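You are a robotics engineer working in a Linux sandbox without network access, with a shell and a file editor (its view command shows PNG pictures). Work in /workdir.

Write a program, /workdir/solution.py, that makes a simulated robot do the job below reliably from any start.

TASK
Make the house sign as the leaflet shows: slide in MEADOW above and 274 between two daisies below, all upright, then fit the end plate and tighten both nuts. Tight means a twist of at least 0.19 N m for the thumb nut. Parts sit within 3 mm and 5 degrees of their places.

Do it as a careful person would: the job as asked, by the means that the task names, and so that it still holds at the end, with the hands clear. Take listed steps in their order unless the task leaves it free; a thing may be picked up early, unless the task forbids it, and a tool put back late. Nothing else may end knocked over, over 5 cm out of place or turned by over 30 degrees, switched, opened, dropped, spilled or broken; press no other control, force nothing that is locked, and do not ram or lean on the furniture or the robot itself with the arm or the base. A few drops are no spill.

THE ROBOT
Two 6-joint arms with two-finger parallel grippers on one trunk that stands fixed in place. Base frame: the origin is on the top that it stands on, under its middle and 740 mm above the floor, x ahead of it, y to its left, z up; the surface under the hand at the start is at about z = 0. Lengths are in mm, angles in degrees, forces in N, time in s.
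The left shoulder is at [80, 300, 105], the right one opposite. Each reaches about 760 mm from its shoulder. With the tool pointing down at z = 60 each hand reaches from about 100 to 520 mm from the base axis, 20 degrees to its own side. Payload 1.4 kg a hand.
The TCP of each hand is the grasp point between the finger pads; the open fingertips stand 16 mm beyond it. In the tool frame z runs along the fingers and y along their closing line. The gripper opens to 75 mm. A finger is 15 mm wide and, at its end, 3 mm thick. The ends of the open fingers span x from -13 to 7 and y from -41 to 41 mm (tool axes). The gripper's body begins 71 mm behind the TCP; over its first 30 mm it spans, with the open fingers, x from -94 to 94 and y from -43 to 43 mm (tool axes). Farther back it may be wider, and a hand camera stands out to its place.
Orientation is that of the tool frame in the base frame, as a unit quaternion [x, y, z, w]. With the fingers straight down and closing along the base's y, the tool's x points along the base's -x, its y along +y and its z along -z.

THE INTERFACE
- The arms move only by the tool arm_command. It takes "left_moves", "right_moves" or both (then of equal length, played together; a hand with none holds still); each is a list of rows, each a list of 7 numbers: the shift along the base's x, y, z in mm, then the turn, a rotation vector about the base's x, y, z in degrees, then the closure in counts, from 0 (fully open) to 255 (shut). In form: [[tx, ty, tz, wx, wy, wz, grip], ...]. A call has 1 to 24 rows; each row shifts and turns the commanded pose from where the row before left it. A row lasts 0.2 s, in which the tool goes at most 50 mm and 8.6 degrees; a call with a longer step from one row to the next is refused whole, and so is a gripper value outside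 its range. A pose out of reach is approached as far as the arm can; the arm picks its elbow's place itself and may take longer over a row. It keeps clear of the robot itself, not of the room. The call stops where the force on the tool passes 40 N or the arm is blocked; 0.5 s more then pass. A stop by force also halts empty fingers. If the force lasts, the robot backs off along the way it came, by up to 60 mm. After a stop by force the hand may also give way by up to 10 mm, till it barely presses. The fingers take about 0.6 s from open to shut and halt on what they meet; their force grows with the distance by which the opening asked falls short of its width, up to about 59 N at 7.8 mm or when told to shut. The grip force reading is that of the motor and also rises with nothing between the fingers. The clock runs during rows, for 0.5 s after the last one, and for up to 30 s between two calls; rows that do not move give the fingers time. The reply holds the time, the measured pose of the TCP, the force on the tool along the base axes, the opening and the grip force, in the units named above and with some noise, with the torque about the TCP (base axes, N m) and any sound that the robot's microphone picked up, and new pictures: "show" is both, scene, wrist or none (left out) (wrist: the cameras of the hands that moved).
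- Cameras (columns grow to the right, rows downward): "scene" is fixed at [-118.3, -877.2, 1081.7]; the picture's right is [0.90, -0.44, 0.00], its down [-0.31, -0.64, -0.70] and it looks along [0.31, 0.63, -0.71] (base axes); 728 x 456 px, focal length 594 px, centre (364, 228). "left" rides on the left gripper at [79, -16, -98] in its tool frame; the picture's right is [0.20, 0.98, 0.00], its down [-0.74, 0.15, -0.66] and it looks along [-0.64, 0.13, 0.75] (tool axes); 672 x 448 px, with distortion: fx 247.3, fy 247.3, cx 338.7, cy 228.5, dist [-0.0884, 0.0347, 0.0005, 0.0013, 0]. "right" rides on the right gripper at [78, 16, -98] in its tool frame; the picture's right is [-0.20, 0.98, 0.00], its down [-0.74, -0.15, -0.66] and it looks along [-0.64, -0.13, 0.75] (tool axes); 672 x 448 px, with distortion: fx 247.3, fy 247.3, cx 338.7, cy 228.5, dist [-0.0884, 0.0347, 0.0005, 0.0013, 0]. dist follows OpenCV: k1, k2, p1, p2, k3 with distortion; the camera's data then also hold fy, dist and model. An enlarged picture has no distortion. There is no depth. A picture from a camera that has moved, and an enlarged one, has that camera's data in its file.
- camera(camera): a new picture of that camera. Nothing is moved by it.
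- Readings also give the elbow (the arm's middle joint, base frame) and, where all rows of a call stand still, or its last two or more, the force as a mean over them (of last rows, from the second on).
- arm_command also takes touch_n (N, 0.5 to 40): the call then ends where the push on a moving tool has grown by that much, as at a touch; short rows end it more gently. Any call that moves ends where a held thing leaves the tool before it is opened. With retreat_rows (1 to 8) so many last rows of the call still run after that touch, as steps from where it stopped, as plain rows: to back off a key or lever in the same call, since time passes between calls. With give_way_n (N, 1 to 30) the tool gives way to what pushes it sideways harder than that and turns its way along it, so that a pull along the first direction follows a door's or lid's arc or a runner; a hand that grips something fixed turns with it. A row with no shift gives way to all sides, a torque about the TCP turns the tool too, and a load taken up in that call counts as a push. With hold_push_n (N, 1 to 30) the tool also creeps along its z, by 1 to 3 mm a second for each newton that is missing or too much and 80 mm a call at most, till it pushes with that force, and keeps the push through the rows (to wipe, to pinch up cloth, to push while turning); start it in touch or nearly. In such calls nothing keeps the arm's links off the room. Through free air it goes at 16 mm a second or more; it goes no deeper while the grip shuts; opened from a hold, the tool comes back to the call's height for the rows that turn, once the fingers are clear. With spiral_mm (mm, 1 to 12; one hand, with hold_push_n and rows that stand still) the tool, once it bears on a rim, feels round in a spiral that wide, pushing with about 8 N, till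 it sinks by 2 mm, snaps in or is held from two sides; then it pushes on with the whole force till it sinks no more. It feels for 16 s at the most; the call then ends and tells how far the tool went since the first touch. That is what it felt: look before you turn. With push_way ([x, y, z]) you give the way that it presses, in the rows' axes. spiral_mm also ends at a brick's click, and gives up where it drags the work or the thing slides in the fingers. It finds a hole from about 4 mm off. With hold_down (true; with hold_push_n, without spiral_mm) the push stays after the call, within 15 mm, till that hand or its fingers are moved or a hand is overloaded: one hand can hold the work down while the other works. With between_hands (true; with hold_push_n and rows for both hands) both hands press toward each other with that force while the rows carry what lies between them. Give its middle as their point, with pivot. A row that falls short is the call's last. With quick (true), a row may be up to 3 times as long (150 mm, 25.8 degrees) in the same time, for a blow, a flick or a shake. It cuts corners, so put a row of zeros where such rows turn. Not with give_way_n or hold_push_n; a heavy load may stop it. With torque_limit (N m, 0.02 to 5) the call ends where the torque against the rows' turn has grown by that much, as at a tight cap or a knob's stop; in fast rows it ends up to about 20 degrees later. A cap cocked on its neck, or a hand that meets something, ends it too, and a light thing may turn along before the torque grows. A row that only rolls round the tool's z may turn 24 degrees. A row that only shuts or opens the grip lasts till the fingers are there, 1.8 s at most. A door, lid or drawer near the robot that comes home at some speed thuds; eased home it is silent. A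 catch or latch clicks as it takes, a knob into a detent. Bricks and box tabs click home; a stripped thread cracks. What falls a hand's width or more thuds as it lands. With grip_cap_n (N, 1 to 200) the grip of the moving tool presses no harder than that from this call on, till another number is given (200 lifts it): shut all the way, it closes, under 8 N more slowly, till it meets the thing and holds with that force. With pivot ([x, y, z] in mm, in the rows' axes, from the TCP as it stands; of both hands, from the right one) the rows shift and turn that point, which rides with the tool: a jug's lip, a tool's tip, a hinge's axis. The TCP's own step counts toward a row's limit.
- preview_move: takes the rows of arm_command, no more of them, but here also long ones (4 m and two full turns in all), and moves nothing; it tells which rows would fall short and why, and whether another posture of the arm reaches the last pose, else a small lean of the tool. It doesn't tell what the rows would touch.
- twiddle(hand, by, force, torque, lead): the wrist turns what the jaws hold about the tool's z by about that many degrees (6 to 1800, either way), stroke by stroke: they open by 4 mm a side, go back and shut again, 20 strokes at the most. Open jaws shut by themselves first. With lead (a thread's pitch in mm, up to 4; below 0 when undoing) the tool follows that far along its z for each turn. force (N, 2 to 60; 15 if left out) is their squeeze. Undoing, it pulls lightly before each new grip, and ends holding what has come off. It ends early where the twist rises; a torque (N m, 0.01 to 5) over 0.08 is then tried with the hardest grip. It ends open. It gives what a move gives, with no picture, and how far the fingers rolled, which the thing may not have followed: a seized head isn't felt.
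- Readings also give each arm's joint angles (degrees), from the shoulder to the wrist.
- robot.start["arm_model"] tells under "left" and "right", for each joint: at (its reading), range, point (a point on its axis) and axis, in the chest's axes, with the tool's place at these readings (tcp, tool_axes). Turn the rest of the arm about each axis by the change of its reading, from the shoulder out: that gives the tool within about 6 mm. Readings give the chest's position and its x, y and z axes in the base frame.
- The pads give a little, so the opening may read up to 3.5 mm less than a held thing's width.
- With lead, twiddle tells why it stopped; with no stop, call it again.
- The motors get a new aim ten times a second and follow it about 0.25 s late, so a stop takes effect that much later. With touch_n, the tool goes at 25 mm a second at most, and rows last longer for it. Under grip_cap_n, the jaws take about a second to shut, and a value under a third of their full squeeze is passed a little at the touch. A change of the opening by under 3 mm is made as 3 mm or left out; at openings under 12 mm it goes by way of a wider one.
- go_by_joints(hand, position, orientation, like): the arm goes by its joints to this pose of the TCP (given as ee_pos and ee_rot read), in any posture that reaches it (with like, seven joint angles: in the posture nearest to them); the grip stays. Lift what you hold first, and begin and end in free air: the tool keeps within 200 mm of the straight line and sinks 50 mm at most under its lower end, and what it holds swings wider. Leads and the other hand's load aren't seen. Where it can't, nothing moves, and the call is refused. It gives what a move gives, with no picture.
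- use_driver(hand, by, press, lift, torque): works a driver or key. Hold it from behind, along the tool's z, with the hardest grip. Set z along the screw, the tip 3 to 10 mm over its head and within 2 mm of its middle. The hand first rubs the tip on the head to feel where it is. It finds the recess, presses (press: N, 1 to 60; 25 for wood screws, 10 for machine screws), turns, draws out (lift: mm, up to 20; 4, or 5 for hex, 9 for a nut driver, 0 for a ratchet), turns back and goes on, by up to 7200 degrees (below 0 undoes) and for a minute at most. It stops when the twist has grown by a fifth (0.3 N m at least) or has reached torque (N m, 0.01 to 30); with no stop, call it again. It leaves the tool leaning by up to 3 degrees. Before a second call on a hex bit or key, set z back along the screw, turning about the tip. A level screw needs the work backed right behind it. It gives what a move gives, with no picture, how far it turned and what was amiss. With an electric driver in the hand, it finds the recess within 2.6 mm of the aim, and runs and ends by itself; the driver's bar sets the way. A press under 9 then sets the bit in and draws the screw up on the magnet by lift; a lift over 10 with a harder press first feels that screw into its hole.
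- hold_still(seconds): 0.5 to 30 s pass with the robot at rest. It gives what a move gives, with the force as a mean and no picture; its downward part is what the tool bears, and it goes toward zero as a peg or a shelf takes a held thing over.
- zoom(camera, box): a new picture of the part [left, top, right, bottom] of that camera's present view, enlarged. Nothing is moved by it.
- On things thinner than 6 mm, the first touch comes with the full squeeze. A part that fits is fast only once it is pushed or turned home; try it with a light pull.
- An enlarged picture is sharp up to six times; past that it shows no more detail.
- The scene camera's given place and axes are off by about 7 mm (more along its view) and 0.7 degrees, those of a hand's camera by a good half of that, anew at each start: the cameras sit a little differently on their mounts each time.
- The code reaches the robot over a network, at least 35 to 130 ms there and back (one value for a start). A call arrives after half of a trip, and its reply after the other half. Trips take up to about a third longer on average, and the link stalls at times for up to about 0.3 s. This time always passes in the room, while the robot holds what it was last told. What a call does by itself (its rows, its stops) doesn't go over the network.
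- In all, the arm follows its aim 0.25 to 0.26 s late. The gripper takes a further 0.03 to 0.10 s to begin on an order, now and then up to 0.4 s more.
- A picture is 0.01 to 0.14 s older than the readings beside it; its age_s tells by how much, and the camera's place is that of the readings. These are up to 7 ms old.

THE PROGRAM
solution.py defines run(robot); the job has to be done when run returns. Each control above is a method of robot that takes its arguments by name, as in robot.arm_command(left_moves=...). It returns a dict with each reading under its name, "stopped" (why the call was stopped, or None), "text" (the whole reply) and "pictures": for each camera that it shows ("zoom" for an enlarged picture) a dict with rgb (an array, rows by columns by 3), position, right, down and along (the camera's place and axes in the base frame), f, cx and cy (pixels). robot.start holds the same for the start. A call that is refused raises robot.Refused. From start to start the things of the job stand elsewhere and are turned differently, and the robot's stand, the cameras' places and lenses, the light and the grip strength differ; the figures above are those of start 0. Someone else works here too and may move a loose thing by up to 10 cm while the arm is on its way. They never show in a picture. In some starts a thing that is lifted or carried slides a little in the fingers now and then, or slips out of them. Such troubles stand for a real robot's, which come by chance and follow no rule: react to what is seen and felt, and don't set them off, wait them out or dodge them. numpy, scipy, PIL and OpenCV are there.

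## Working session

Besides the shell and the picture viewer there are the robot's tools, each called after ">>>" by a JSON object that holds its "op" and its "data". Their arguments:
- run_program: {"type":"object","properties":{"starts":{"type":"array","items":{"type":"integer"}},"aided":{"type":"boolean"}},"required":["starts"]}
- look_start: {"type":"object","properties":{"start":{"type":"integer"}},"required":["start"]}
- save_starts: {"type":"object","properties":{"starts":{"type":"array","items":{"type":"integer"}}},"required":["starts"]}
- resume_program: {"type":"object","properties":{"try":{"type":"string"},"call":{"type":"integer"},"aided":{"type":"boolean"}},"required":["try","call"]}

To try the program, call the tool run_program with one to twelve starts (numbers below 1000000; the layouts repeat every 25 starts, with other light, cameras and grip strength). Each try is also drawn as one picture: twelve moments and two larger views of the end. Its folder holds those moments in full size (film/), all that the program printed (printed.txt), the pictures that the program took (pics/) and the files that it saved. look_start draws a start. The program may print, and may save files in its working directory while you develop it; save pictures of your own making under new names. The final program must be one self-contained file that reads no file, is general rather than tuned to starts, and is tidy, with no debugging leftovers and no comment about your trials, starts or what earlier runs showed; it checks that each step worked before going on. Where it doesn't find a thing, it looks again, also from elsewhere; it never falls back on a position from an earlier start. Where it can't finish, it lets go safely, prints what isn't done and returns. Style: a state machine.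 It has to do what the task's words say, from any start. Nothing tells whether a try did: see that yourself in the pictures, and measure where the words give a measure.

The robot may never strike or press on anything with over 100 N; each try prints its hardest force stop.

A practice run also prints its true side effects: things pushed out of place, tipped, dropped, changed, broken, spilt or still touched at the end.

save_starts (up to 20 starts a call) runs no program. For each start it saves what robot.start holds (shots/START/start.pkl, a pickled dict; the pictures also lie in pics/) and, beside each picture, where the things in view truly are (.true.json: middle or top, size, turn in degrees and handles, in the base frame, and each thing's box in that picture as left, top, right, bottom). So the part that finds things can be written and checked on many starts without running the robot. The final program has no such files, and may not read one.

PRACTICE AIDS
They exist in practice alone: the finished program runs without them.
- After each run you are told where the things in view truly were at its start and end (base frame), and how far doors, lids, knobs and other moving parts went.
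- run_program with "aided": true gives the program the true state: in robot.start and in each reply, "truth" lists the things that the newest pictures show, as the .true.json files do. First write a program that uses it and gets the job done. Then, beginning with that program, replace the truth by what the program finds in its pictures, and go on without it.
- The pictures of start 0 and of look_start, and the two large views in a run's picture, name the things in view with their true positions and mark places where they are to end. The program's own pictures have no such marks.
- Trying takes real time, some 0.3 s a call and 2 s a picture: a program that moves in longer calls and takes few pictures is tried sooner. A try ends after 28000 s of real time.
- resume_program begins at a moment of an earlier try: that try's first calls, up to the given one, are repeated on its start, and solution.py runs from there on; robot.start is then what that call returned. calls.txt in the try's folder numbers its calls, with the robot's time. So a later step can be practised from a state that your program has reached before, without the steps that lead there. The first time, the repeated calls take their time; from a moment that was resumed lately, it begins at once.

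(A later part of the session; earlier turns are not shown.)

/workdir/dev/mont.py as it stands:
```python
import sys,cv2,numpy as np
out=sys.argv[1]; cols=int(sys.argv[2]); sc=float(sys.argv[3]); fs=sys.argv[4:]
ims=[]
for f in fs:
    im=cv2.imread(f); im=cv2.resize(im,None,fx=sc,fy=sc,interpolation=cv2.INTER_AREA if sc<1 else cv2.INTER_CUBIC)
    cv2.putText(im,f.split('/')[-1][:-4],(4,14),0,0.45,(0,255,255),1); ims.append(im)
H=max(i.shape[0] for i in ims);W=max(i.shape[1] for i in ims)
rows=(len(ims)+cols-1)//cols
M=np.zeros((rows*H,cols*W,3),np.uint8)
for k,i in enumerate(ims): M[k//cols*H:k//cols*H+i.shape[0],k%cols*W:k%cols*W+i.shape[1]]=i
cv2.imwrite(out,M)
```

```bash
cd /workdir; cat src/e_find.py
```

```text
# ---------------------------------------------------------------- finding things in a picture

BLUE, YELLOW, RED = (-0.75, -1.1), (-0.3, 1.2), (-0.55, 1.1)
FINGER_OUTLINES = {
    -1: ([(6.6, 3.4, 12.4), (6.6, 4.5, 6.1), (6.6, 5.9, -1.5), (6.6, 7.2, -10.1), (6.6, 11.4, -21.1), (6.6, 17, -34.3)],
         [(5, 0.7, 16.1), (0.2, 1, 17.7), (-8.2, 1.8, 22.2), (-12.7, 1.8, 18.4), (-19, 2, 13), (-28, 2.4, 5.3)],
         [(6.4, 2.9, 14.4), (6.4, 2, 14.8)]),
    1: ([(6.6, 1.7, 13.2), (6.6, 2.7, 7.8), (6.6, 3.9, 1.2), (6.6, 5, -6.6), (6.6, 7.8, -16.1), (6.6, 13, -27.9)],
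        [(5, -1, 14.6), (0.2, -0.8, 15.4), (-8.2, 1.1, 18.8), (-12.7, 1.4, 14.6), (-19, 1.6, 8.8), (-28, 2.5, 0.6)],
        [(6.5, -0.1, 14.4), (6.4, 1.2, 14.8)])}


def painted_face(label):
    """Brightness and warmth of a tile's face, at 2 cells a mm about its middle (rows along x)."""
    face = np.zeros((161, 161, 2), np.float32)
    face[:, round(80 + 2 * BAND_Y):], face[:, :round(80 + 2 * WAVE_Y)] = YELLOW, BLUE
    for width, *points in GLYPHS.get(label, ()):
        cells = np.round(80 + 2 * np.reshape(points, (-1, 2))[:, ::-1]).astype(np.int32)
        cv2.polylines(face, [cells], False, RED if label == "daisy" else BLUE, round(2 * width - 1))
    if label == "daisy":
        cv2.circle(face, (83, 80), 8, YELLOW, -1)
    return cv2.GaussianBlur(face, (0, 0), 2)


def unit(patches):
    """Patches (..., samples, channels) as zero-mean unit vectors, for correlation."""
    centred = (patches - patches.mean(-2, keepdims=True)).reshape(patches.shape[:-2] + (-1,))
    return centred / (length(centred)[..., None] + 1e-6)


FACE_POINTS = grid(np.arange(-15, 15.1, 1.5), np.arange(-25.5, 25.6, 1.5), [TILE_THICK])
ON_GLYPH = np.abs(FACE_POINTS[:, 1] - 1.5) < 17
FACES = np.array([painted_face(label)[tuple((80 + 2 * FACE_POINTS[:, :2]).astype(int).T)] for label in GLYPHS])


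class Plan:
    """Colours on a level grid (rows along x), and where they are seen."""

    def __init__(self, colour, seen, xs, ys):
        self.colour, self.seen, self.xs, self.ys = colour, seen, xs, ys
        self.cell = xs[1] - xs[0]
        self.layers = np.dstack([colour[..., 0] * seen, colour[..., 1] * seen, seen]).astype(np.float32)

    def without(self, mask):
        return Plan(self.colour, self.seen & ~mask, self.xs, self.ys)

    def mean(self, pattern, reach, yaw):
        """Mean brightness and warmth, and the share that is seen, under a pattern of a thing's own x and y."""
        steps = self.cell * np.arange(-(reach // self.cell) - 1, reach // self.cell + 2)
        x, y = np.meshgrid(steps, steps, indexing="ij")
        cosine, sine = np.cos(np.radians(yaw)), np.sin(np.radians(yaw))
        kernel = pattern(cosine * x + sine * y, cosine * y - sine * x).astype(np.float32)
        bright, warm, count = cv2.split(cv2.filter2D(self.layers, -1, kernel, borderType=cv2.BORDER_CONSTANT))
        return bright / np.maximum(count, 0.5), warm / np.maximum(count, 0.5), count / kernel.sum()

    def peaks(self, scores, yaws, least, spacing, most):
        """Poses of the highest local maxima of scores (yaw, x, y)."""
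        scores = np.array(scores, np.float32)
        best, size = scores.max(0), int(spacing / self.cell) * 2 + 1
        found = np.argwhere((best == cv2.dilate(best, np.ones((size, size)))) & (best > least))
        found = sorted(found, key=lambda cell: -best[tuple(cell)])[:most]
        return [flat(self.xs[i], self.ys[j], yaws[scores[:, i, j].argmax()]) for i, j in found]

    def spot(self, label):
        """Likely places of a kind of thing."""
        return self.spot_tiles() if label in WIDTHS else self.spot_nuts() if label == "nut" else self.spot_slabs(label)

    def spot_tiles(self):
        """Tiles have a yellow band, a white middle and a blue wave."""
        scores = {}
        for yaw in range(0, 180, 15):
            top, middle, bottom = (self.mean(lambda x, y: (np.abs(x) < 16.5) & (np.abs(y - at) < half), 32, yaw)
                                   for at, half in ((24, 3.3), (0, 20), (-24, 3.3)))
            for heading, band, wave in ((yaw, top, bottom), (yaw + 180, bottom, top)):
                least = np.minimum.reduce([band[1] - middle[1] + 0.2, middle[1] - wave[1], 1.5 * (middle[0] - wave[0])])
                scores[heading] = (least + 0.15 * (band[1] - wave[1])) * (np.minimum(top[2], bottom[2]) > 0.5)
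        return self.peaks(list(scores.values()), list(scores), 0.22, 12, 24)

    def spot_nuts(self):
        """Nuts are discs that are warmer in colour than all around them."""
        _, warm, share = self.mean(lambda x, y: np.hypot(x, y) < 10.5, 11, 0)
        around = [self.mean(lambda x, y: np.hypot(x - 22, y) < 5.5, 27, yaw)[1] for yaw in range(0, 360, 60)]
        return self.peaks([(warm - np.sort(around, 0)[-2]) * (share > 0.7)], [0], 0.12, 14, 14)

    def spot_slabs(self, label):
        """The frame and the plate are rectangles that are colder in colour than their surroundings."""
        (a, b), yaws, scores = SHAPES[label].half, np.arange(0, 180, 5), []
        for yaw in yaws:
            def warmth(pattern):
                return self.mean(pattern, np.hypot(a, b) + 15, yaw)[1:]
            inside, share = warmth(lambda x, y: (np.abs(x) < a) & (np.abs(y) < b))
            sides = [warmth(lambda x, y: (np.abs(k * x - a - 8) < 6) & (np.abs(y) < b))[0] for k in (1, -1)]
            sides += [warmth(lambda x, y: (np.abs(k * y - b - 8) < 6) & (np.abs(x) < a))[0] for k in (1, -1)]
            scores.append((np.sort(sides, 0)[:3].mean(0) - inside) * (share > 0.6))
        return self.peaks(scores, yaws, 0.1, 30, 6)


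def window(view, middle, reach, cell, height):
    """The plan at a height around a place, cut down to what the view shows of it; None if nothing."""
    xs, ys = (middle[k] + np.arange(-reach, reach + 0.1, cell) for k in range(2))
    colour, seen = view.plan(inv(view.camera) @ shift(z=height), xs, ys)
    seen &= np.hypot(xs[:, None] - view.camera[0, 3], ys - view.camera[1, 3]) < 2.4 * view.camera[2, 3]
    if seen.sum() * cell ** 2 < 1000:
        return None
    rows, columns = (slice(k.min(), k.max() + 2) for k in np.nonzero(seen))
    return Plan(colour[rows, columns], seen[rows, columns], xs[rows], ys[columns])


def match_face(view, places, labels):
    """Correlation of the picture with tile faces at several places: of the whole, and of the glyph."""
    uv = view.pixels(apply(places, FACE_POINTS))
    patches = view.sample(view.blurred(0.7 * view.scale(places[0])), uv)[..., :2]
    seen = view.shows(uv).mean(0) > 0.7
    if seen.mean() < 0.5:
        return np.zeros((2, len(places), len(labels)))
    faces = FACES[[list(GLYPHS).index(label) for label in labels]]
    return np.array([unit(patches[:, part]) @ unit(faces[:, part]).T for part in (seen, seen & ON_GLYPH)])


def edge_stages(view, shape, place, *reaches):
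    """Fitting stages that search so many mm, but two pixels at least."""
    return [(shape.edges, max(2.0, round(reach * view.scale(place))), None) for reach in reaches]


def fit_tile(view, place, spread):
    """The tile near a place in the camera's frame, with the label that its face shows."""
    labels, ray = list(GLYPHS), place[:3, 3] + TILE_THICK * place[:3, 2]
    for step in (1, 0.4):
        nudges = step * grid((-3, 0, 3), (-3, 0, 3), (-7, 0, 7), (-0.06, 0, 0.06))
        places = shift(*(nudges[:, 3:] * ray).T) @ place @ flat(*nudges[:, :3].T)
        whole = match_face(view, places, labels)[0]
        at, which = np.unravel_index(whole.argmax(), whole.shape)
        place = places[at]
        if whole.max() < 0.5:
            return None
    fit = view.fit(place, edge_stages(view, SHAPES[labels[which]], place, 3, 2, 1, 1), spread)
    whole, glyph = match_face(view, fit.in_camera[None], labels)[:, 0]
    second, first = np.argsort(glyph)[-2:]
    sure = whole[first] > 0.7 and glyph[first] > max(0.6, glyph[second] + 0.1) and fit.share > 0.7
    return fit.named(labels[first], sure and WIDTHS[labels[first]] == WIDTHS[labels[which]])


def fit_nut(view, place, spread):
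    def rim(eye):
        edges = SHAPES["nut"].edges(eye)
        far_side = ((eye - edges[:, :3]) * edges[:, 6:]).sum(1) < 0
        return edges[(length(edges[:, :2]) > 6) & (far_side | (edges[:, 2] == 0))]
    stages = [(rim, max(2.0, round(reach * view.scale(place))), -WARMTH) for reach in (6, 3, 2)]
    fit = view.fit(place, stages + edge_stages(view, SHAPES["nut"], place, 1.2, 0.8), (*spread[:5], 0.01))
    rings = np.array([circle(0, 0, NUT_HEIGHT, radius, 12)[:, :3] for radius in (1.2, 7.5)])
    hole, top = np.median(view.sample(view.colour, view.pixels(apply(fit.in_camera, rings)))[..., 0], 1)
    return fit.named("nut", fit.share > 0.7 and fit.count > 50 and top - hole > 0.12)


def fit_slab(view, label, place, spread):
    """The frame or the plate: first its outline against the wood, then all its edges."""
    shape, scale = SHAPES[label], view.scale(place)
    reaches = [round(reach * scale) for reach in 1.5 * spread[0] / np.array([1, 2, 4]) if reach > max(2, 2.5 / scale)]
    stages = [(shape.outline, reach, WARMTH) for reach in reaches] + edge_stages(view, shape, place, 2, 1, 0.7)
    fit = view.fit(place, stages, spread)
    return fit.named(label, fit.share > 0.65 and fit.count > 110)


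def fit_thing(view, label, T, spread):
    """The fit of a thing that is expected near the pose T; None if the view does not bear it out."""
    place = inv(view.camera) @ T
    if label in WIDTHS:
        return fit_tile(view, place, spread)
    return fit_nut(view, place, spread) if label == "nut" else fit_slab(view, label, place, spread)


def find(view, label, middle, reach, spread, base=0.0):
    """Fits of the things of a kind that lie at the height `base` around a place."""
    top, cell = (9, 2.0) if label == "nut" else (8, 3.0)
    plan = window(view, middle, reach, cell, base + top)
    fits = [fit_thing(view, label, shift(z=base) @ place, spread) for place in (plan.spot(label) if plan else [])]
    kept = []
    for fit in sorted(filter(None, fits), key=lambda fit: -fit.count):
        if all(length(fit.in_camera[:3, 3] - other.in_camera[:3, 3]) > 20 for other in kept):
            kept.append(fit)
    return kept


def find_mount(view, side):
    """Pose of a hand camera in its tool frame, from the outline of the open fingers; None if unclear."""
    edges = []
    for finger, lines in FINGER_OUTLINES.items():
        for line, outward, step in zip(lines, (finger * Y, -finger * Y, Z), (1.2, 1.2, 0.23)):
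            points = (np.array(line) + OPEN / 2 * Y) * (1, finger, 1)
            edges += [segment(a, b, outward, step) for a, b in zip(points, points[1:])]
    edges, expected = np.vstack(edges) * np.tile((1, side, 1), 3), inv(nominal_mount(side))
    nudges = grid(range(-10, 11), range(-9, 10), range(-10, 11, 2)) @ expected[:3, :3]
    normals = 2 * view.edge_normals(expected, edges[::3])[1]
    uv = view.pixels(apply(expected, edges[::3, :3] + nudges[:, None]))
    brightness = cv2.GaussianBlur(view.colour[..., 0], (0, 0), 1)
    contrast = np.clip(view.sample(brightness, uv + normals) - view.sample(brightness, uv - normals), -0.3, 0.5)
    fit = view.fit(expected, [(lambda eye: edges, reach, BRIGHTNESS) for reach in (4, 3, 2, 2)],
                   (10, 10, 10, 0.3, 0.3, 0.3), start=expected @ shift(*nudges[contrast.mean(1).argmax()]))
    return inv(fit.in_camera) if fit.share > 0.8 else None


def hide_hand(view, mount, gap):
    for side in (1, -1):
        hull = finger_hull(side, gap)
        view.hide(apply(inv(mount), (hull[:, None] + grid((-1.5, 1.5), (-2, 2), (1,))).reshape(-1, 3)))
    view.hide(apply(inv(mount), corners(box(-90, 14, -60, 60, -100, -58))))
```

```bash
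cd /workdir; cat src/f_world.py src/g_plan.py
```

```text
# ---------------------------------------------------------------- what is known of the table

SYMMETRY = {"plate": 180, "nut": 0.001}
CELL = 5.0
MAP_X, MAP_Y = np.arange(-150, 850, CELL), np.arange(-900, 900, CELL)


def motions(T):
    """The six small motions of a frame, as rows of shift, spin and a point on the spin's axis."""
    return np.c_[np.kron(np.eye(2), T[:3, :3].T), np.tile(T[:3, 3], (6, 1))]


def felt_at(T, rows):
    """The twists that such motions give to a pose, as columns."""
    shifts = rows[:, :3] + np.cross(np.radians(rows[:, 3:6]), T[:3, 3] - rows[:, 6:])
    return np.c_[shifts @ T[:3, :3], rows[:, 3:6] @ T[:3, :3]].T


class HandEye:
    """A hand camera at the moment of one picture."""
    UNSTEADY = np.array([1, 1, 1, 0.2, 0.2, 0.2])

    def __init__(self, arm):
        self.owner, self.q, self.terms, self.known_for = arm, arm.q, arm.error_terms(arm.q), None

    def camera(self):
        arm = self.owner
        if self.known_for is not arm.error:
            links = arm.footing() @ arm.chain(self.q + (self.terms * arm.error[:18].reshape(3, 6)).sum(0))
            tool = links[-1] @ twist(arm.error[18:24])
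            joints = np.tile([motions(link)[3 + axis] for link, axis in zip(links, JOINT_AXES)], (3, 1))
            joints[:, 3:6] *= self.terms.reshape(18, 1)
            self.motions = np.vstack([joints, motions(tool), motions(shift(*arm.base))])
            self.pose, self.known_for = tool @ arm.mount, arm.error
        return self.pose


class SceneEye:
    """The fixed camera, with the error of its given pose."""
    UNSTEADY = np.array([1, 1, 3, 0.05, 0.05, 0.05])
    ERROR_MEAN, ERROR_SPREAD = np.zeros(6), np.array([6, 6, 12, 0.6, 0.6, 0.6])

    def __init__(self, picture):
        axes = Rotation.from_matrix(np.c_[picture["right"], picture["down"], picture["along"]]).as_matrix()
        self.given, self.error, self.owner = pose(axes, picture["position"]), np.zeros(6), self
        self.motions = motions(self.given)

    def camera(self):
        return self.given @ twist(self.error)


class Mark:
    """A thing at one place of rest, with the fits that show it there."""

    def __init__(self, label, T):
        self.label, self.pose, self.sightings = label, flat(T[0, 3], T[1, 3], yaw_of(T)), []

    def facing(self, T):
        """Of the poses that look alike, the one nearest to T."""
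        period = SYMMETRY.get(self.label, 360)
        return self.pose @ turn(2, period * np.round((yaw_of(T) - yaw_of(self.pose)) / period))

    def matches(self, T, within):
        return apart(self.pose, T) < within and abs(wrap(yaw_of(T) - yaw_of(self.facing(T)))) < 3 + within / 4

    def add(self, fit):
        wobble = felt_at(fit.pose, motions(fit.eye.camera())) * fit.eye.UNSTEADY
        floor = np.array([0.3, 0.3, 0.3 + 0.004 * length(fit.in_camera[:3, 3]), 0.3, 0.3, 0.1])
        spread = inv(fit.information + 1e-4 * np.eye(6)) + wobble @ wobble.T + np.diag(floor ** 2)
        self.sightings = self.sightings[:20] + self.sightings[20:][-50:] + [(fit, inv(spread))]


def calibrate(owners, marks, rounds):
    """Adjust the errors of the arms and of the scene camera, and the marks, until all sightings agree."""
    edges = np.cumsum([0] + [len(owner.error) for owner in owners])
    parts, n = {owner: slice(a, b) for owner, a, b in zip(owners, edges, edges[1:])}, edges[-1]
    stiffness = np.concatenate([owner.ERROR_SPREAD for owner in owners]) ** -2.0
    for _ in range(rounds):
        A, followers = np.diag(stiffness), []
        b = stiffness * np.concatenate([owner.ERROR_MEAN - owner.error for owner in owners])
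        for mark in marks:
            N, g = np.diag(np.r_[np.zeros(n), [1e-6] * 3]), np.zeros(n + 3)
            for fit, weight in mark.sightings:
                eye, seen = fit.eye, fit.pose
                T = mark.facing(seen)
                residual, J = untwist(inv(T) @ seen), np.zeros((6, n + 3))
                J[:, parts[eye.owner]] = felt_at(T, eye.motions)
                J[:2, n:n + 2], J[5, n + 2] = -T[:2, :2].T, -1
                weighted = J.T @ weight / (1 + residual @ weight @ residual / 12)
                N, g = N + weighted @ J, g - weighted @ residual
            K = np.linalg.solve(N[n:, n:], np.c_[N[n:, :n], g[n:]])
            A, b = A + N[:n, :n] - N[:n, n:] @ K[:, :n], b + g[:n] - N[:n, n:] @ K[:, n]
            followers.append(K)
        step = np.linalg.solve(A, b)
        for owner in owners:
            owner.error = owner.error + step[parts[owner]]
        for mark, K in zip(marks, followers):
            dx, dy, dyaw = K[:, n] - K[:, :n] @ step
            mark.pose = shift(dx, dy) @ mark.pose @ turn(2, dyaw)


def disc(radius):
    size = 2 * round(radius / CELL) + 1
    return cv2.getStructuringElement(cv2.MORPH_ELLIPSE, (size, size))


def distance_to(mask):
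    return CELL * cv2.distanceTransform(np.uint8(~mask), cv2.DIST_L2, cv2.DIST_MASK_PRECISE)


def cells(points):
    """Map indices of points."""
    return tuple(np.clip(np.round((points[..., k] - axis[0]) / CELL), 0, len(axis) - 1).astype(int)
                 for k, axis in enumerate((MAP_X, MAP_Y)))


def footprint(T, half):
    local = (np.dstack(np.meshgrid(MAP_X, MAP_Y, indexing="ij")) - T[:2, 3]) @ levelled(T)[:2, :2]
    return (np.abs(local) < half).all(-1)


def mosaic(views, bare):
    """The table from above with colours counted from those of the `bare` cells, and where it is wood."""
    looks, wood = np.zeros((2, *bare.shape), np.float32)
    total = np.zeros((*bare.shape, 3), np.float32)
    for view in views:
        colour, seen = view.plan(inv(view.camera), MAP_X, MAP_Y)
        slant = np.hypot(MAP_X[:, None] - view.camera[0, 3], MAP_Y - view.camera[1, 3]) / view.camera[2, 3]
        seen &= slant < 2.4
        if (seen & bare).sum() > 150:
            colour[..., 2] += colour[..., 1] / 2
            colour -= np.median(colour[seen & bare], 0)
            weight = seen * (1 + slant ** 2) ** -1.5
            looks += weight
            total += weight[..., None] * np.clip(colour, -0.6, 0.6)
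            wood += weight * ((np.abs(colour[..., 2] - 0.05) < 0.125) & (np.abs(colour[..., 0] + 0.12) < 0.58))
    plan = Plan(total / np.maximum(looks, 1e-6)[..., None], looks > 0, MAP_X, MAP_Y)
    return plan, cv2.medianBlur(np.uint8(wood > 0.35 * looks), 3) > 0


class Room:
    """Where the table is bare, and how high all that is not part of the job may stand."""

    def __init__(self, wood, world):
        arms, marks, things = world.arms, world.marks, world.covered(14)
        chest = np.mean([arm.base for arm in arms], 0)
        feet = np.any([footprint(shift(*arm.base), (40, 110)) for arm in arms], 0)
        stand = footprint(shift(chest[0] - 30, chest[1]), (110, 330)) | feet
        parts = cv2.connectedComponents(cv2.morphologyEx(np.uint8(wood | things), cv2.MORPH_OPEN, disc(12)))[1]
        table = np.isin(parts, parts[things]) & (parts > 0)
        _, parts, sizes, _ = cv2.connectedComponentsWithStats(np.uint8(~table & ~stand))
        tall = (parts > 0) & (sizes[parts, cv2.CC_STAT_AREA] * CELL ** 2 > 12000)
        depth = distance_to(~tall) - distance_to(tall)
        self.heights = np.maximum(np.minimum(3 * (depth + 30), 12 * (depth + 6)), 10 * (~table & ~stand))
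        for place, radius, height in [((0, 0), 60, 400)] + [(arm.base, 58, 170) for arm in arms]:
            self.heights[np.hypot(MAP_X[:, None] - place[0], MAP_Y - place[1]) < radius] = height
        among = np.zeros(wood.shape, np.uint8)
        places = np.c_[cells(np.array([mark.pose[:2, 3] for mark in marks]))[::-1]]
        cv2.fillConvexPoly(among, cv2.convexHull(places.astype(np.int32)), 1)
        self.table, self.bare = table, table & ~feet & (self.heights < 1) & (distance_to(among > 0) < 45)

    def intrusion(self, points):
        """Mean depth of points (..., n, 3) under those heights."""
        return np.clip(self.heights[cells(points)] - np.maximum(points[..., 2], 0), 0, 200).mean(-1)


ROUGH, NEAR, ASKEW = (10, 10, 25, 3, 3, 8), (8, 8, 4, 1, 1, 8), (8, 8, 10, 15, 15, 8)


class World:
    """The arms, the cameras, and the marks of all things that have been found."""

    def __init__(self, robot):
        self.robot, self.arms = robot, [Arm(robot, "left"), Arm(robot, "right")]
        self.scene = SceneEye(robot.start["pictures"]["scene"])
        self.marks, self.former, self.room = [], [], None
        self.lenses = {arm: View(robot.start["pictures"][arm.name], None) for arm in self.arms}

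    def look(self, arm=None, box=None):
        """A new view of a hand camera or of the scene camera, whole or a box of it enlarged."""
        name = arm.name if arm else "scene"
        reply = self.robot.camera(camera=name) if box is None else self.robot.zoom(camera=name, box=box)
        picture = reply["pictures"][name if box is None else "zoom"]
        if not arm:
            return View(picture, self.scene)
        if arm.name + "_ee_pos" in reply:
            arm.read(reply)
        view = View(picture, HandEye(arm))
        hide_hand(view, arm.mount, arm.gap)
        return view

    def find_mount(self, arm, wide, close):
        """Find the camera's place on the hand from views of the open fingers, and mask them anew."""
        for view in wide + close:
            view.free[:] = 1
        nominal = nominal_mount(arm.side)
        mounts = [untwist(inv(nominal) @ T) for T in (find_mount(view, arm.side) for view in wide) if T is not None]
        if not mounts:
            raise Setback(f"the {arm.name} camera does not show its fingers")
        arm.mount, arm.error = nominal @ twist(np.median(mounts, 0)), arm.error.copy()
        for view in wide + close:
            hide_hand(view, arm.mount, OPEN)

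    def close_up(self, arm, points):
        """An enlarged view that holds some points, as far as the camera sees them."""
        lens = self.lenses[arm]
        uv = np.clip(lens.pixels(apply(inv(arm.tool() @ arm.mount), points)), 0, lens.size)
        half = min(max((np.ptp(uv, axis=0) / lens.size).max(), 0.2), 0.8) * lens.size / 2
        middle = np.clip((uv.min(0) + uv.max(0)) / 2, half, lens.size - half)
        return self.look(arm, np.round(np.r_[middle - half, middle + half]).astype(int).tolist())

    @property
    def frame(self):
        return self.all("frame")[0]

    def all(self, label):
        return sorted((mark for mark in self.marks if mark.label == label), key=lambda mark: -len(mark.sightings))

    def note(self, fit, within):
        """Add a fit to the mark that it matches, or else to a new one."""
        mark = next((mark for mark in self.all(fit.label) if mark.matches(fit.pose, within)), None)
        if mark is None:
            mark = Mark(fit.label, fit.pose)
            self.marks.append(mark)
        mark.add(fit)
        return mark

    def retire(self, mark):
        """The thing has left this place; its sightings still serve the calibration."""
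        if mark in self.marks:
            self.marks.remove(mark)
            self.former += [mark] * (len(mark.sightings) > 1)

    def calibrate(self, rounds=2):
        calibrate([*self.arms, self.scene], [mark for mark in self.marks + self.former if mark.sightings], rounds)

    def take_in_tiles(self, views):
        """Find the tiles in views, calibrating as they come, and sort the fits anew at the end."""
        for view in views:
            for fit in find(view, "M", view.camera[:2, 3], 2.4 * view.camera[2, 3], ROUGH):
                self.note(fit, 50)
            self.calibrate()
        fits = [fit for mark in self.marks if mark.label in WIDTHS for fit, _ in mark.sightings]
        self.marks = [mark for mark in self.marks if mark.label not in WIDTHS]
        for fit in sorted(fits, key=lambda fit: length(fit.in_camera[:3, 3])):
            if all(mark.matches(fit.pose, 35) for mark in self.marks if apart(mark.pose, fit.pose) < 35):
                self.note(fit, 35)
        self.calibrate(4)

    def covered(self, margin):
        return np.any([footprint(mark.pose, SHAPES[mark.label].half + margin) for mark in self.marks], 0)

    def take_in_others(self, plan, views, label, count):
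        """Mark the places on a plan that the views best bear out as a frame, a plate or a nut."""
        places = plan.without(self.covered(3)).spot(label)
        places += [place @ turn(2, 180) for place in places if label == "frame"]
        borne = [list(filter(None, (fit_thing(view, label, place, (10, 10, 8, 1.5, 1.5, 5)) for view in views)))
                 for place in places]
        borne = [fits for fits in borne if any(fit.share > 0.82 for fit in fits)]
        for fits in sorted(borne, key=lambda fits: -sum(fit.share - 0.6 for fit in fits))[:count]:
            mark = Mark(label, max(fits, key=lambda fit: fit.count).pose)
            self.marks.append(mark)
            for fit in fits:
                if mark.matches(fit.pose, 20):
                    mark.add(fit)
        self.calibrate()

    def draw_map(self, views, labels):
        """From a mosaic of views, find the things that are no tiles, and the room."""
        tiles = [mark for mark in self.marks if mark.label in WIDTHS]
        if not tiles:
            raise Setback("no tile has been found")
        near, on = (np.any([footprint(tile.pose, reach) for tile in tiles], 0) for reach in (70, 40))
        plan, wood = mosaic(views, near & ~on)
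        for label in labels:
            missing = (2 if label == "nut" else 1) - len(self.all(label))
            if missing > 0:
                self.take_in_others(plan, views, label, missing)
        self.room = Room(wood, self)


def inside(mark, T, margin):
    """Whether a pose lies over a thing's footprint."""
    return (np.abs((inv(levelled(mark.pose)) @ T)[..., :2, 3]) < SHAPES[mark.label].half + margin).all(-1)


# ---------------------------------------------------------------- planning

TRAVEL = 54.0
BAY_X = 131.0
LEANS = (-30, -15, 0, 15, 30, 41)
REGRASP = 3.0
PAD = np.array([0, 0, 12.0])
HAND_BULK = np.vstack([grid((-94, -55, -15, 14), (-43, 0, 43), (-71,)), grid((-94, -44, 6), (-43, 43), (-110,)),
                       grid((55, 97), (-32, 32), (-80, -118)), grid((-84, -4), (-40, 40), (-165, -225))])


def hand_points(gap):
    return np.vstack([finger_hull(1, gap), finger_hull(-1, gap), HAND_BULK])


def above(T, height):
    """The pose raised or lowered to a height."""
    return shift(z=height - T[..., 2, 3]) @ T


class Step:
    """One part of the job: where it is laid in the frame, and where it ends."""

    def __init__(self, label, laid, final=None, last=False):
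        self.label, self.laid, self.final, self.last = label, laid, laid if final is None else final, last

    def __str__(self):
        return {"plate": "the end plate", "nut": "a thumb nut"}.get(self.label, f"the {self.label} tile")


def leaflet_steps():
    steps = []
    for y, row in ((CHANNEL_Y, "MEADOW"), (-CHANNEL_Y, ("daisy", "2", "7", "4", "daisy"))):
        for k, label in enumerate(row):
            final = shift(WIDTHS[label] * (k + 0.5) - CHANNEL_END, y, FLOOR)
            steps.append(Step(label, shift(BAY_X, y, FLOOR), final, k == len(row) - 1))
    steps.append(Step("plate", shift(STUD_X, 0, RAIL_TOP)))
    return steps + [Step("nut", shift(STUD_X, y, STUD_TOP), shift(STUD_X, y, RAIL_TOP + PLATE_THICK))
                    for y in (STUD_Y, -STUD_Y)]


class Grip:
    """A way for one arm to hold a thing: `hold` is the tool's pose in the thing's frame."""

    def __init__(self, arm, label, side, lean):
        self.arm, self.label, self.lean = arm, label, lean
        across = side % 180 == 90
        self.width = {"nut": 2 * NUT_RADIUS, "plate": 14.0}.get(label) or (WIDTHS[label] if across else TILE_LENGTH)
        self.gap = min(self.width + 16, OPEN)
        self.hold = upright(side, lean) @ shift(*-PAD)
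        tips = {"nut": 4.5, "plate": PLATE_THICK + 2.5}.get(label, 2.0)
        self.hold[2, 3] += tips - apply(self.hold, finger_hull(1, self.width))[:, 2].min()
        self.fits_frame = lean == 0 if label == "nut" else across and -15 <= lean <= 30
        self.cost = 0.6 * (lean / 30) ** 2 + 0.5 * (lean < -15)


def grips(arms, label):
    sides = {"nut": range(0, 360, 30), "plate": (90, 270)}.get(label, range(0, 360, 90))
    return [Grip(arm, label, side, lean) for arm in arms for side in sides for lean in LEANS]


class Planner:
    """Chooses grips, places to put a thing down for a new grip, and ways through the air."""

    def __init__(self, world):
        self.world, self.blocked, self.parks = world, [], {}

    def effort(self, arm, tools, gap, lift=TRAVEL):
        """How awkward it is to work at tool poses and `lift` mm over them; infinite out of reach."""
        q = arm.solve(np.stack([tools, shift(z=lift) @ tools]))
        slack = np.minimum(q - JOINT_LOW, JOINT_HIGH - q).min(0)
        cost = 2 * (np.clip(1 - slack / (10, 10, 12, 4, 10, 12), 0, None) ** 2).sum(-1) + 0.3 * (q[0, ..., 5] / 116) ** 2
        cost += 0.05 * np.clip(-q[..., 1].min(0) - 10, 0, None)
        cost += 0.3 * self.world.room.intrusion(apply(tools, hand_points(gap)))
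        other = next(other for other in self.world.arms if other is not arm)
        parked = np.linspace(other.base, other.tool(self.parks[other])[:3, 3], 5)[:, :2]
        cost += 0.04 * np.clip(240 - length(tools[..., None, :2, 3] - parked).min(-1), 0, None)
        for who, T in self.blocked:
            alike = (length(tools[..., :3, 3] - T[:3, 3]) < 45) & (np.abs(tools - T)[..., :3, :3].max((-1, -2)) < 0.2)
            cost += 4 * alike * (who is arm)
        return np.where(np.isnan(cost), np.inf, cost)

    def crowding(self, tool, gap, mark):
        """How deep the hand would reach into the other things, with a margin."""
        points, depth = apply(tool, hand_points(gap)), 0
        for other in self.world.marks:
            if other is not mark:
                local, boxes = apply(inv(other.pose), points)[:, None], SHAPES[other.label].boxes
                within = np.minimum(local - boxes[:, 0] + (4, 4, 99), boxes[:, 1] - local + (4, 4, 0)).min(2)
                depth += max(within.max(), 0)
        return depth

    def spots(self, label, own):
        """Poses on the bare table where a thing can be put down with room for the fingers."""
        radius = length(SHAPES[label].half) + 18
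        places = shift(*grid(np.arange(100, 700, 25), np.arange(-700, 701, 25)).T)
        free = distance_to(~self.world.room.bare)[cells(places[:, :2, 3])] > radius
        for mark in self.world.marks:
            free &= ~inside(mark, places, radius) | (mark is own)
        kept = []
        for place in places[free]:
            if all(apart(place, other) > 60 for other in kept):
                kept.append(place)
        return (np.reshape(kept, (-1, 1, 4, 4)) @ turn(2, np.arange(0, SYMMETRY.get(label, 360), 30))).reshape(-1, 4, 4)

    def targets(self, step):
        """The poses at which the step's thing may be laid."""
        turns = {"nut": np.arange(0, 360, 30), "plate": (0, 180)}.get(step.label, (0,))
        return self.world.frame.pose @ step.laid @ turn(2, np.array(turns))

    def laying(self, step, grip):
        """Effort of laying the thing in the frame with a grip, and the best pose for it."""
        targets = self.targets(step)
        tools = targets @ grip.hold
        cost = self.effort(grip.arm, tools, grip.width, 35) + grip.cost + (0 if grip.fits_frame else np.inf)
        if step.label == "nut":
            cost += np.nan_to_num(grip.arm.solve(tools)[:, 5] / 60) ** 2
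        return cost.min(), targets[cost.argmin()]

    def relays(self, step, choices, direct, own):
        """Places for a new grip, the effort that remains from each, and that which remains with each grip."""
        spots = self.spots(step.label, own)
        table = np.array([self.effort(grip.arm, spots @ grip.hold, grip.gap) + grip.cost + 2 * (grip.lean > 30)
                          for grip in choices])
        onward = direct
        for _ in range(3):
            rest = REGRASP + (table + onward[:, None]).min(0)
            onward = np.minimum(direct, (table + rest).min(1, initial=np.inf))
        return spots, rest, onward

    def choose_grip(self, step, mark):
        """The best grip on a thing where it lies, and the whole effort of the step with it."""
        choices = grips(self.world.arms, step.label)
        taking = np.array([self.effort(grip.arm, mark.pose @ grip.hold, grip.gap, TRAVEL - mark.pose[2, 3]) + grip.cost
                           for grip in choices])
        for k in np.flatnonzero(np.isfinite(taking)):
            taking[k] += 0.8 * self.crowding(mark.pose @ choices[k].hold, choices[k].gap, mark)
        onward = np.array([self.laying(step, grip)[0] for grip in choices])
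        if (taking + onward).min() > taking.min() + onward.min() + REGRASP:
            onward = self.relays(step, choices, onward, mark)[2]
        return choices[(taking + onward).argmin()], (taking + onward).min()

    def choose_place(self, step, grip):
        """Where to take a held thing: (True, pose in the frame) or (False, pose on the table)."""
        choices = grips(self.world.arms, step.label)
        direct = np.array([self.laying(step, choice)[0] for choice in choices])
        cost, target = self.laying(step, grip)
        if cost < direct.min() + REGRASP:
            return True, target
        spots, rest, _ = self.relays(step, choices, direct, None)
        here = self.effort(grip.arm, spots @ grip.hold, grip.gap) + grip.cost + apart(spots, grip.arm.tool()) / 600
        total = here + np.minimum(rest, 1000)
        if not np.isfinite(min(cost, total.min(initial=np.inf))):
            raise Setback(f"there is no place to take {step} to")
        return (True, target) if cost <= total.min(initial=np.inf) else (False, spots[total.argmin()])

    def way(self, arm, goal, load=()):
        """A path to a posture that keeps the hand and its load off the table and away from tall things."""
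        points, ends = np.vstack([hand_points(arm.gap), *load]), np.array([arm.q, goal])
        tools = arm.tool(ends)
        lows = apply(tools, points)[..., 2].min(1)
        outward = np.c_[np.cos(np.radians(ends[:, 0])), np.sin(np.radians(ends[:, 0]))]
        radii = ((tools[:, :2, 3] - arm.base[:2]) * outward).sum(1)
        routes = [[]] + [arm.solve(shift(*(outward * (radius - radii)[:, None]).T) @ tools) for radius in (200, 280, 360)]
        best = np.inf, None
        for route in routes:
            path = arm.sweep([q for q in route if not np.isnan(q).any()] + [goal])
            trace = arm.tool(path)
            sag = np.clip(min(*lows, TRAVEL) - apply(trace, points)[..., 2].min(1), 0, None)
            raised = arm.solve(shift(z=sag) @ trace)
            path = np.where(np.isnan(raised), path, raised)
            swept = apply(arm.tool(path), points)
            cost = (self.world.room.intrusion(swept).sum() if self.world.room else 0) + 0.15 * len(path)
            cost += np.clip(min(*lows, TRAVEL) - 6 - swept[..., 2].min(1), 0, None).sum()
            best = min(best, (cost, path), key=lambda pair: pair[0])
        return best[1]
```

```bash
cd /workdir; tail -75 runs/015_start18/log.txt; ls runs/015_start18 runs/015_start18/film; ls runs/015_start18/dbg | tail -30
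```

```text
frame v059 0.84/327 [ 0.6  0.   1.3 -0.4 -0.1 -0.3]
in bay [-0.  -0.2 -0.5  1.5  0.5 -0.1]
push 138.00 [ 2.1 -0.5  0.1] [-2.1, -3.1, -0.7]
push 113.00 [ 4.2 -0.1  0.5] [-0.7, -1.4, -0.2]
push 88 [ 4.4 -0.3  0.8] [1.5, 0.6, 1.6]
-- choose daisy #405 490s
grip left 42.00 15 2.00 [504.8 511.8   0. ]
-- approach daisy #405 490s
measure daisy v060 1.00/142 1.00/142
at [ 0.7  1.3  0.6  0.   0.  -0.2]
-- grasp daisy #408 494s
down [-1.3  0.9 -1. ] 0.14
gap 40.70 42.00 [-1.1  0.5 -1.2] 0.20
-- carry daisy #412 498s
to True [309.1 -45.6  14. ] -87.40
-- lay_tile daisy #413 503s
hold v061 0.98/87
slid [ 0.6  1.4  0.8  0.4 -0.  -0.1]
frame v062 0.78/372 [-0.9  1.1 -0.1  0.1  0.1  0.2]
over [ 0.1  0.  -0.5] 0.28
laid [ 0. -1. -0.] 0.16
-- slide_tile daisy #418 508s
bay v063 0.97/138
frame v064 0.81/430 [-0.1  0.6  0.1  0.1 -0.1  0.2]
in bay [ 0.6  0.3  0.5 -0.5  0.1  0.2]
push 138.00 [2.6 1.  2.9] [2.2, -3.0, 0.1]
push 119.50 [6.  1.9 3.2] [1.8, -3.1, 0.1]
push 101.00 [6.  1.3 2.9] [1.1, -3.1, 0.1]
-- choose plate #428 519s
grip left 14.00 15 0.47 [483.7 116.1   0. ]
-- approach plate #428 519s
measure plate v065 0.87/177 0.87/177
at [ 0.1 -0.   0.5  0.   0.   0.4]
-- grasp plate #430 522s
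down [ 0.9 -0.1  1.7] 0.45
gap 13.30 14.00 [0.5 0.  0.8] 0.34
-- carry plate #434 525s
to True [342.5 -44.2  18. ] 92.60
-- lay_plate plate #435 528s
hold v066 0.95/124
slid [-0.4  0.6 -0.9  0.5 -0.  -0.2]
frame v067 0.85/416 [ 0.6 -0.8  0.5 -0.2 -0.1 -0. ]
over [ 0.2 -0.6  0.5] 0.14
hold v068 0.95/124
slid [-0.   0.1 -0.2  0.2 -0.   0. ]
frame v069 0.85/418 [ 0.3 -0.4  0.2 -0.2 -0.1 -0.1]
over [-0.6  0.3 -0.6] 0.25
down 12 [ 0.1 -0.4 12.6] 0.07 [1.3, -1.7, -1.1]
down -2 [0.3 0.2 2.7] 0.18 [0.0, -2.4, 5.2]
plate v070 0.97/196 [ 0.6 -0.4  2.2 -0.6 -4.9  0.2]
-- choose nut #453 543s
grip right 24.60 0 1.88 [ 403.1 -109.5    0. ]
-- approach nut #453 544s
measure nut v071 0.88/84 0.86/83
at [0.9 0.5 0.1 0.  0.  0. ]
-- grasp nut #456 549s
down [ 1.1 -0.2  1.1] 0.13
gap 22.90 24.60 [0.8 0.1 1.1] 0.18
-- carry nut #460 552s
to True [410.  -41.2  38. ] 152.60
-- start_nut nut #461 556s
hold v072 None
SETBACK a thumb nut is not seen in the hand
-- recover nut #462 557s
-- carry nut #462 557s
to True [410.  -41.2  38. ] 152.60
-- start_nut nut #462 557s
hold v073 None
SETBACK a thumb nut is not seen in the hand
-- recover nut #463 558s
-- carry nut #463 558s
to True [410.  -41.2  38. ] 152.60
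-- start_nut nut #463 558s
hold v074 None
SETBACK a thumb nut is not seen in the hand
runs/015_start18:
calls.txt
dbg
film
film.png
log.txt
pics
printed.txt
solution.py
state_428.pkl
state_453.pkl
state_67.pkl
state_80.pkl
tap.pkl
tap.txt

runs/015_start18/film:
00_0s.png
01_26s.png
02_80s.png
03_123s.png
04_152s.png
05_189s.png
06_238s.png
07_299s.png
08_372s.png
09_484s.png
10_602s.png
11_716s.png
v045_measure.jpg
v046_hold.jpg
v047_measure.jpg
v048_hold.jpg
v049_frame.jpg
v050_bay.jpg
v051_frame.jpg
v052_measure.jpg
v053_measure.jpg
v054_hold.jpg
v055_measure.jpg
v056_hold.jpg
v057_frame.jpg
v058_bay.jpg
v059_frame.jpg
v060_measure.jpg
v061_hold.jpg
v062_frame.jpg
v063_bay.jpg
v064_frame.jpg
v065_measure.jpg
v066_hold.jpg
v067_frame.jpg
v068_hold.jpg
v069_frame.jpg
v070_plate.jpg
v071_measure.jpg
v072_hold.jpg
v073_hold.jpg
v074_hold.jpg
```

```bash
cd /workdir; python dev/mont.py tmp/m.png 2 0.75 runs/015_start18/dbg/v067_frame.jpg runs/015_start18/dbg/v070_plate.jpg runs/015_start18/dbg/v071_measure.jpg runs/015_start18/dbg/v072_hold.jpg; cat dev/harness.py; grep -n "push\|in bay\|laid" runs/015_start18/log.txt | head -70; ls -la runs/015_start18/pics | tail -5; df -h /workdir | tail -1
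```

```text
"""development only: logs all calls and replies"""
import pickle, time, traceback, numpy as np
class Tap:
    def __init__(s, robot):
        s._r=robot; s.start=robot.start; s.Refused=robot.Refused; s.f=open('tap.pkl','wb'); s.count=0
        pickle.dump(dict(robot.start),s.f); s.txt=open('tap.txt','w'); s.truth=robot.start.get('truth')
    def __getattr__(s,name):
        def call(**kw):
            t=time.time()
            try: r=getattr(s._r,name)(**kw)
            except s._r.Refused as e:
                pickle.dump((name,kw,('refused',str(e))),s.f); s.txt.write(f'{s.count} {name} REFUSED {e}\n'); s.count+=1; raise
            s.count+=1; pickle.dump((name,kw,dict(r)),s.f); s.f.flush()
            if r.get('truth'): s.truth=r['truth']
            k={a:(b if 'moves' not in a else len(b)) for a,b in kw.items()}
            extra=[l for l in r['text'].split('\n') if not l.startswith(('left_','right_','chest','time_s'))]
            s.txt.write(f"{s.count} {name} {k} t={r.get('time_s')} real={time.time()-t:.1f} stop={r.get('stopped')} {' | '.join(extra)[:400]}\n"); s.txt.flush()
            return r
        return call
def load(run):
    f=open(f'/workdir/runs/{run}/tap.pkl','rb'); start=pickle.load(f); calls=[]
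    while True:
        try: calls.append(pickle.load(f))
        except (EOFError,pickle.UnpicklingError): return start,calls
class Refused(Exception): pass
class Replay:
    """feeds the logged replies back in order"""
    Refused=Refused
    def __init__(s,run): s.start,s.calls=load(run); s.count=0; s.truth=s.start.get('truth')
    def __getattr__(s,name):
        def call(**kw):
            if s.count>=len(s.calls): raise SystemExit('end of log')
            n,k,r=s.calls[s.count]; s.count+=1
            if n!=name: raise SystemExit(f'diverged at {s.count}: {name} vs {n}')
            if isinstance(r,tuple): raise Refused(r[1])
            if r.get('truth'): s.truth=r['truth']
            return r
        return call
31:laid [-0.   1.  -0.6] 0.25
35:in bay [-2.6 -2.   1.8  0.9  0.7  0.4]
36:push 134.50 [ 1.3 -0.1  0.4] [-2.8, -2.3, -1.0]
37:push 111.25 [ 2.6 -0.5  0.5] [-2.4, -2.5, -0.8]
38:push 88 [ 2.6 -0.2  1.1] [-2.5, -2.3, -0.5]
67:laid [-0.2 -0.1  0.8] 0.19
71:in bay [ 0.7 -1.7  1.9  1.2  0.7 -0. ]
72:push 134.50 [ 2.4 -0.7 -0.4] [-1.8, -1.2, -0.7]
73:push 111.25 [ 3.1 -0.6 -0. ] [-3.9, -3.7, -0.5]
74:push 88 [ 4.3 -2.1  0.4] [-2.0, -2.3, 0.0]
90:laid [ 1.6 -0.9 -1.4] 0.51
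94:in bay [ 1.2 -1.6  0.9  1.4 -0.1 -0.3]
95:push 134.50 [ 2.2 -0.2  1. ] [2.9, -4.4, 0.8]
96:push 111.25 [4.7 0.4 2.3] [0.3, -2.3, 0.6]
97:push 88 [4.7 0.3 1.9] [1.3, -2.6, 0.3]
113:laid [ 0.7 -0.6  2.2] 0.26
117:in bay [ 1.1 -1.5  1.8 -0.2  0.1  0.2]
118:push 134.50 [0.4 2.3 2.1] [-0.7, -1.6, 0.2]
119:push 111.25 [2.8 3.  2.1] [-1.0, -1.9, -0.4]
120:push 88 [3.  2.7 3. ] [-2.5, -3.3, 0.5]
136:laid [ 0.2 -0.7  0.8] 0.19
140:in bay [ 1.9 -0.2  0.8 -0.7  0.4 -0.3]
141:push 134.50 [2.6 0.9 2.7] [2.9, -4.1, 0.1]
142:push 111.25 [5.7 2.  4.1] [2.6, -3.7, 0.7]
143:push 88 [7.1 1.7 4. ] [1.0, -2.6, -0.8]
159:laid [ 0.1 -0.7  1.2] 0.16
163:in bay [-0.  -0.7  1.9  1.4  0.7  0.3]
164:push 134.50 [ 0.1 -0.8  1.1] [-0.4, -0.5, 0.1]
165:push 117.75 [ 2.4 -2.2  1.2] [-3.4, -3.1, 0.6]
166:push 101.00 [ 3.9 -0.7  1.5] [1.1, 0.1, 1.5]
182:laid [ 0.2  0.6 -0.2] 0.14
186:in bay [-0.9  0.2 -0.  -0.3 -0.1  0.1]
187:push 138.00 [ 1.6 -0.6 -0.4] [-1.7, -2.7, -1.4]
188:push 113.00 [ 1.5 -0.6 -0.3] [-1.9, -1.9, -0.2]
189:push 88 [ 1.6 -0.3  0.5] [-0.7, -1.6, 0.5]
205:laid [ 0.1  0.2 -0.2] 0.24
209:in bay [-0.8  0.4  0.1 -0.7 -0.1  0.3]
210:push 138.00 [2.1 1.  1.2] [1.3, -2.9, -0.5]
211:push 113.00 [3.6 1.6 2.7] [2.0, -3.8, 0.0]
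212:push 88 [3.2 2.3 2.5] [1.5, -3.1, 0.5]
241:laid [ 1.1 -0.2  0.2] 0.20
245:in bay [ 0.7  0.3  0.5 -0.8 -0.2  0. ]
246:push 138.00 [2.9 0.3 1.2] [2.1, -3.7, -0.4]
247:push 113.00 [3.7 1.2 2.5] [2.7, -3.6, 0.6]
248:push 88 [5.4 1.1 2.2] [1.8, -1.5, 0.8]
285:laid [-0.  -0.1 -0.9] 0.29
289:in bay [-0.  -0.2 -0.5  1.5  0.5 -0.1]
290:push 138.00 [ 2.1 -0.5  0.1] [-2.1, -3.1, -0.7]
291:push 113.00 [ 4.2 -0.1  0.5] [-0.7, -1.4, -0.2]
292:push 88 [ 4.4 -0.3  0.8] [1.5, 0.6, 1.6]
308:laid [ 0. -1. -0.] 0.16
312:in bay [ 0.6  0.3  0.5 -0.5  0.1  0.2]
313:push 138.00 [2.6 1.  2.9] [2.2, -3.0, 0.1]
314:push 119.50 [6.  1.9 3.2] [1.8, -3.1, 0.1]
315:push 101.00 [6.  1.3 2.9] [1.1, -3.1, 0.1]
-rw-r--r-- 1 agent agent 381763 Jan  1  1970 506_zoom.png
-rw-r--r-- 1 agent agent    197 Jan  1  1970 507_zoom.json
-rw-r--r-- 1 agent agent 382910 Jan  1  1970 507_zoom.png
-rw-r--r-- 1 agent agent    199 Jan  1  1970 508_zoom.json
-rw-r--r-- 1 agent agent 380511 Jan  1  1970 508_zoom.png
/dev/vda        252G  2.8G   79G   4% /
```

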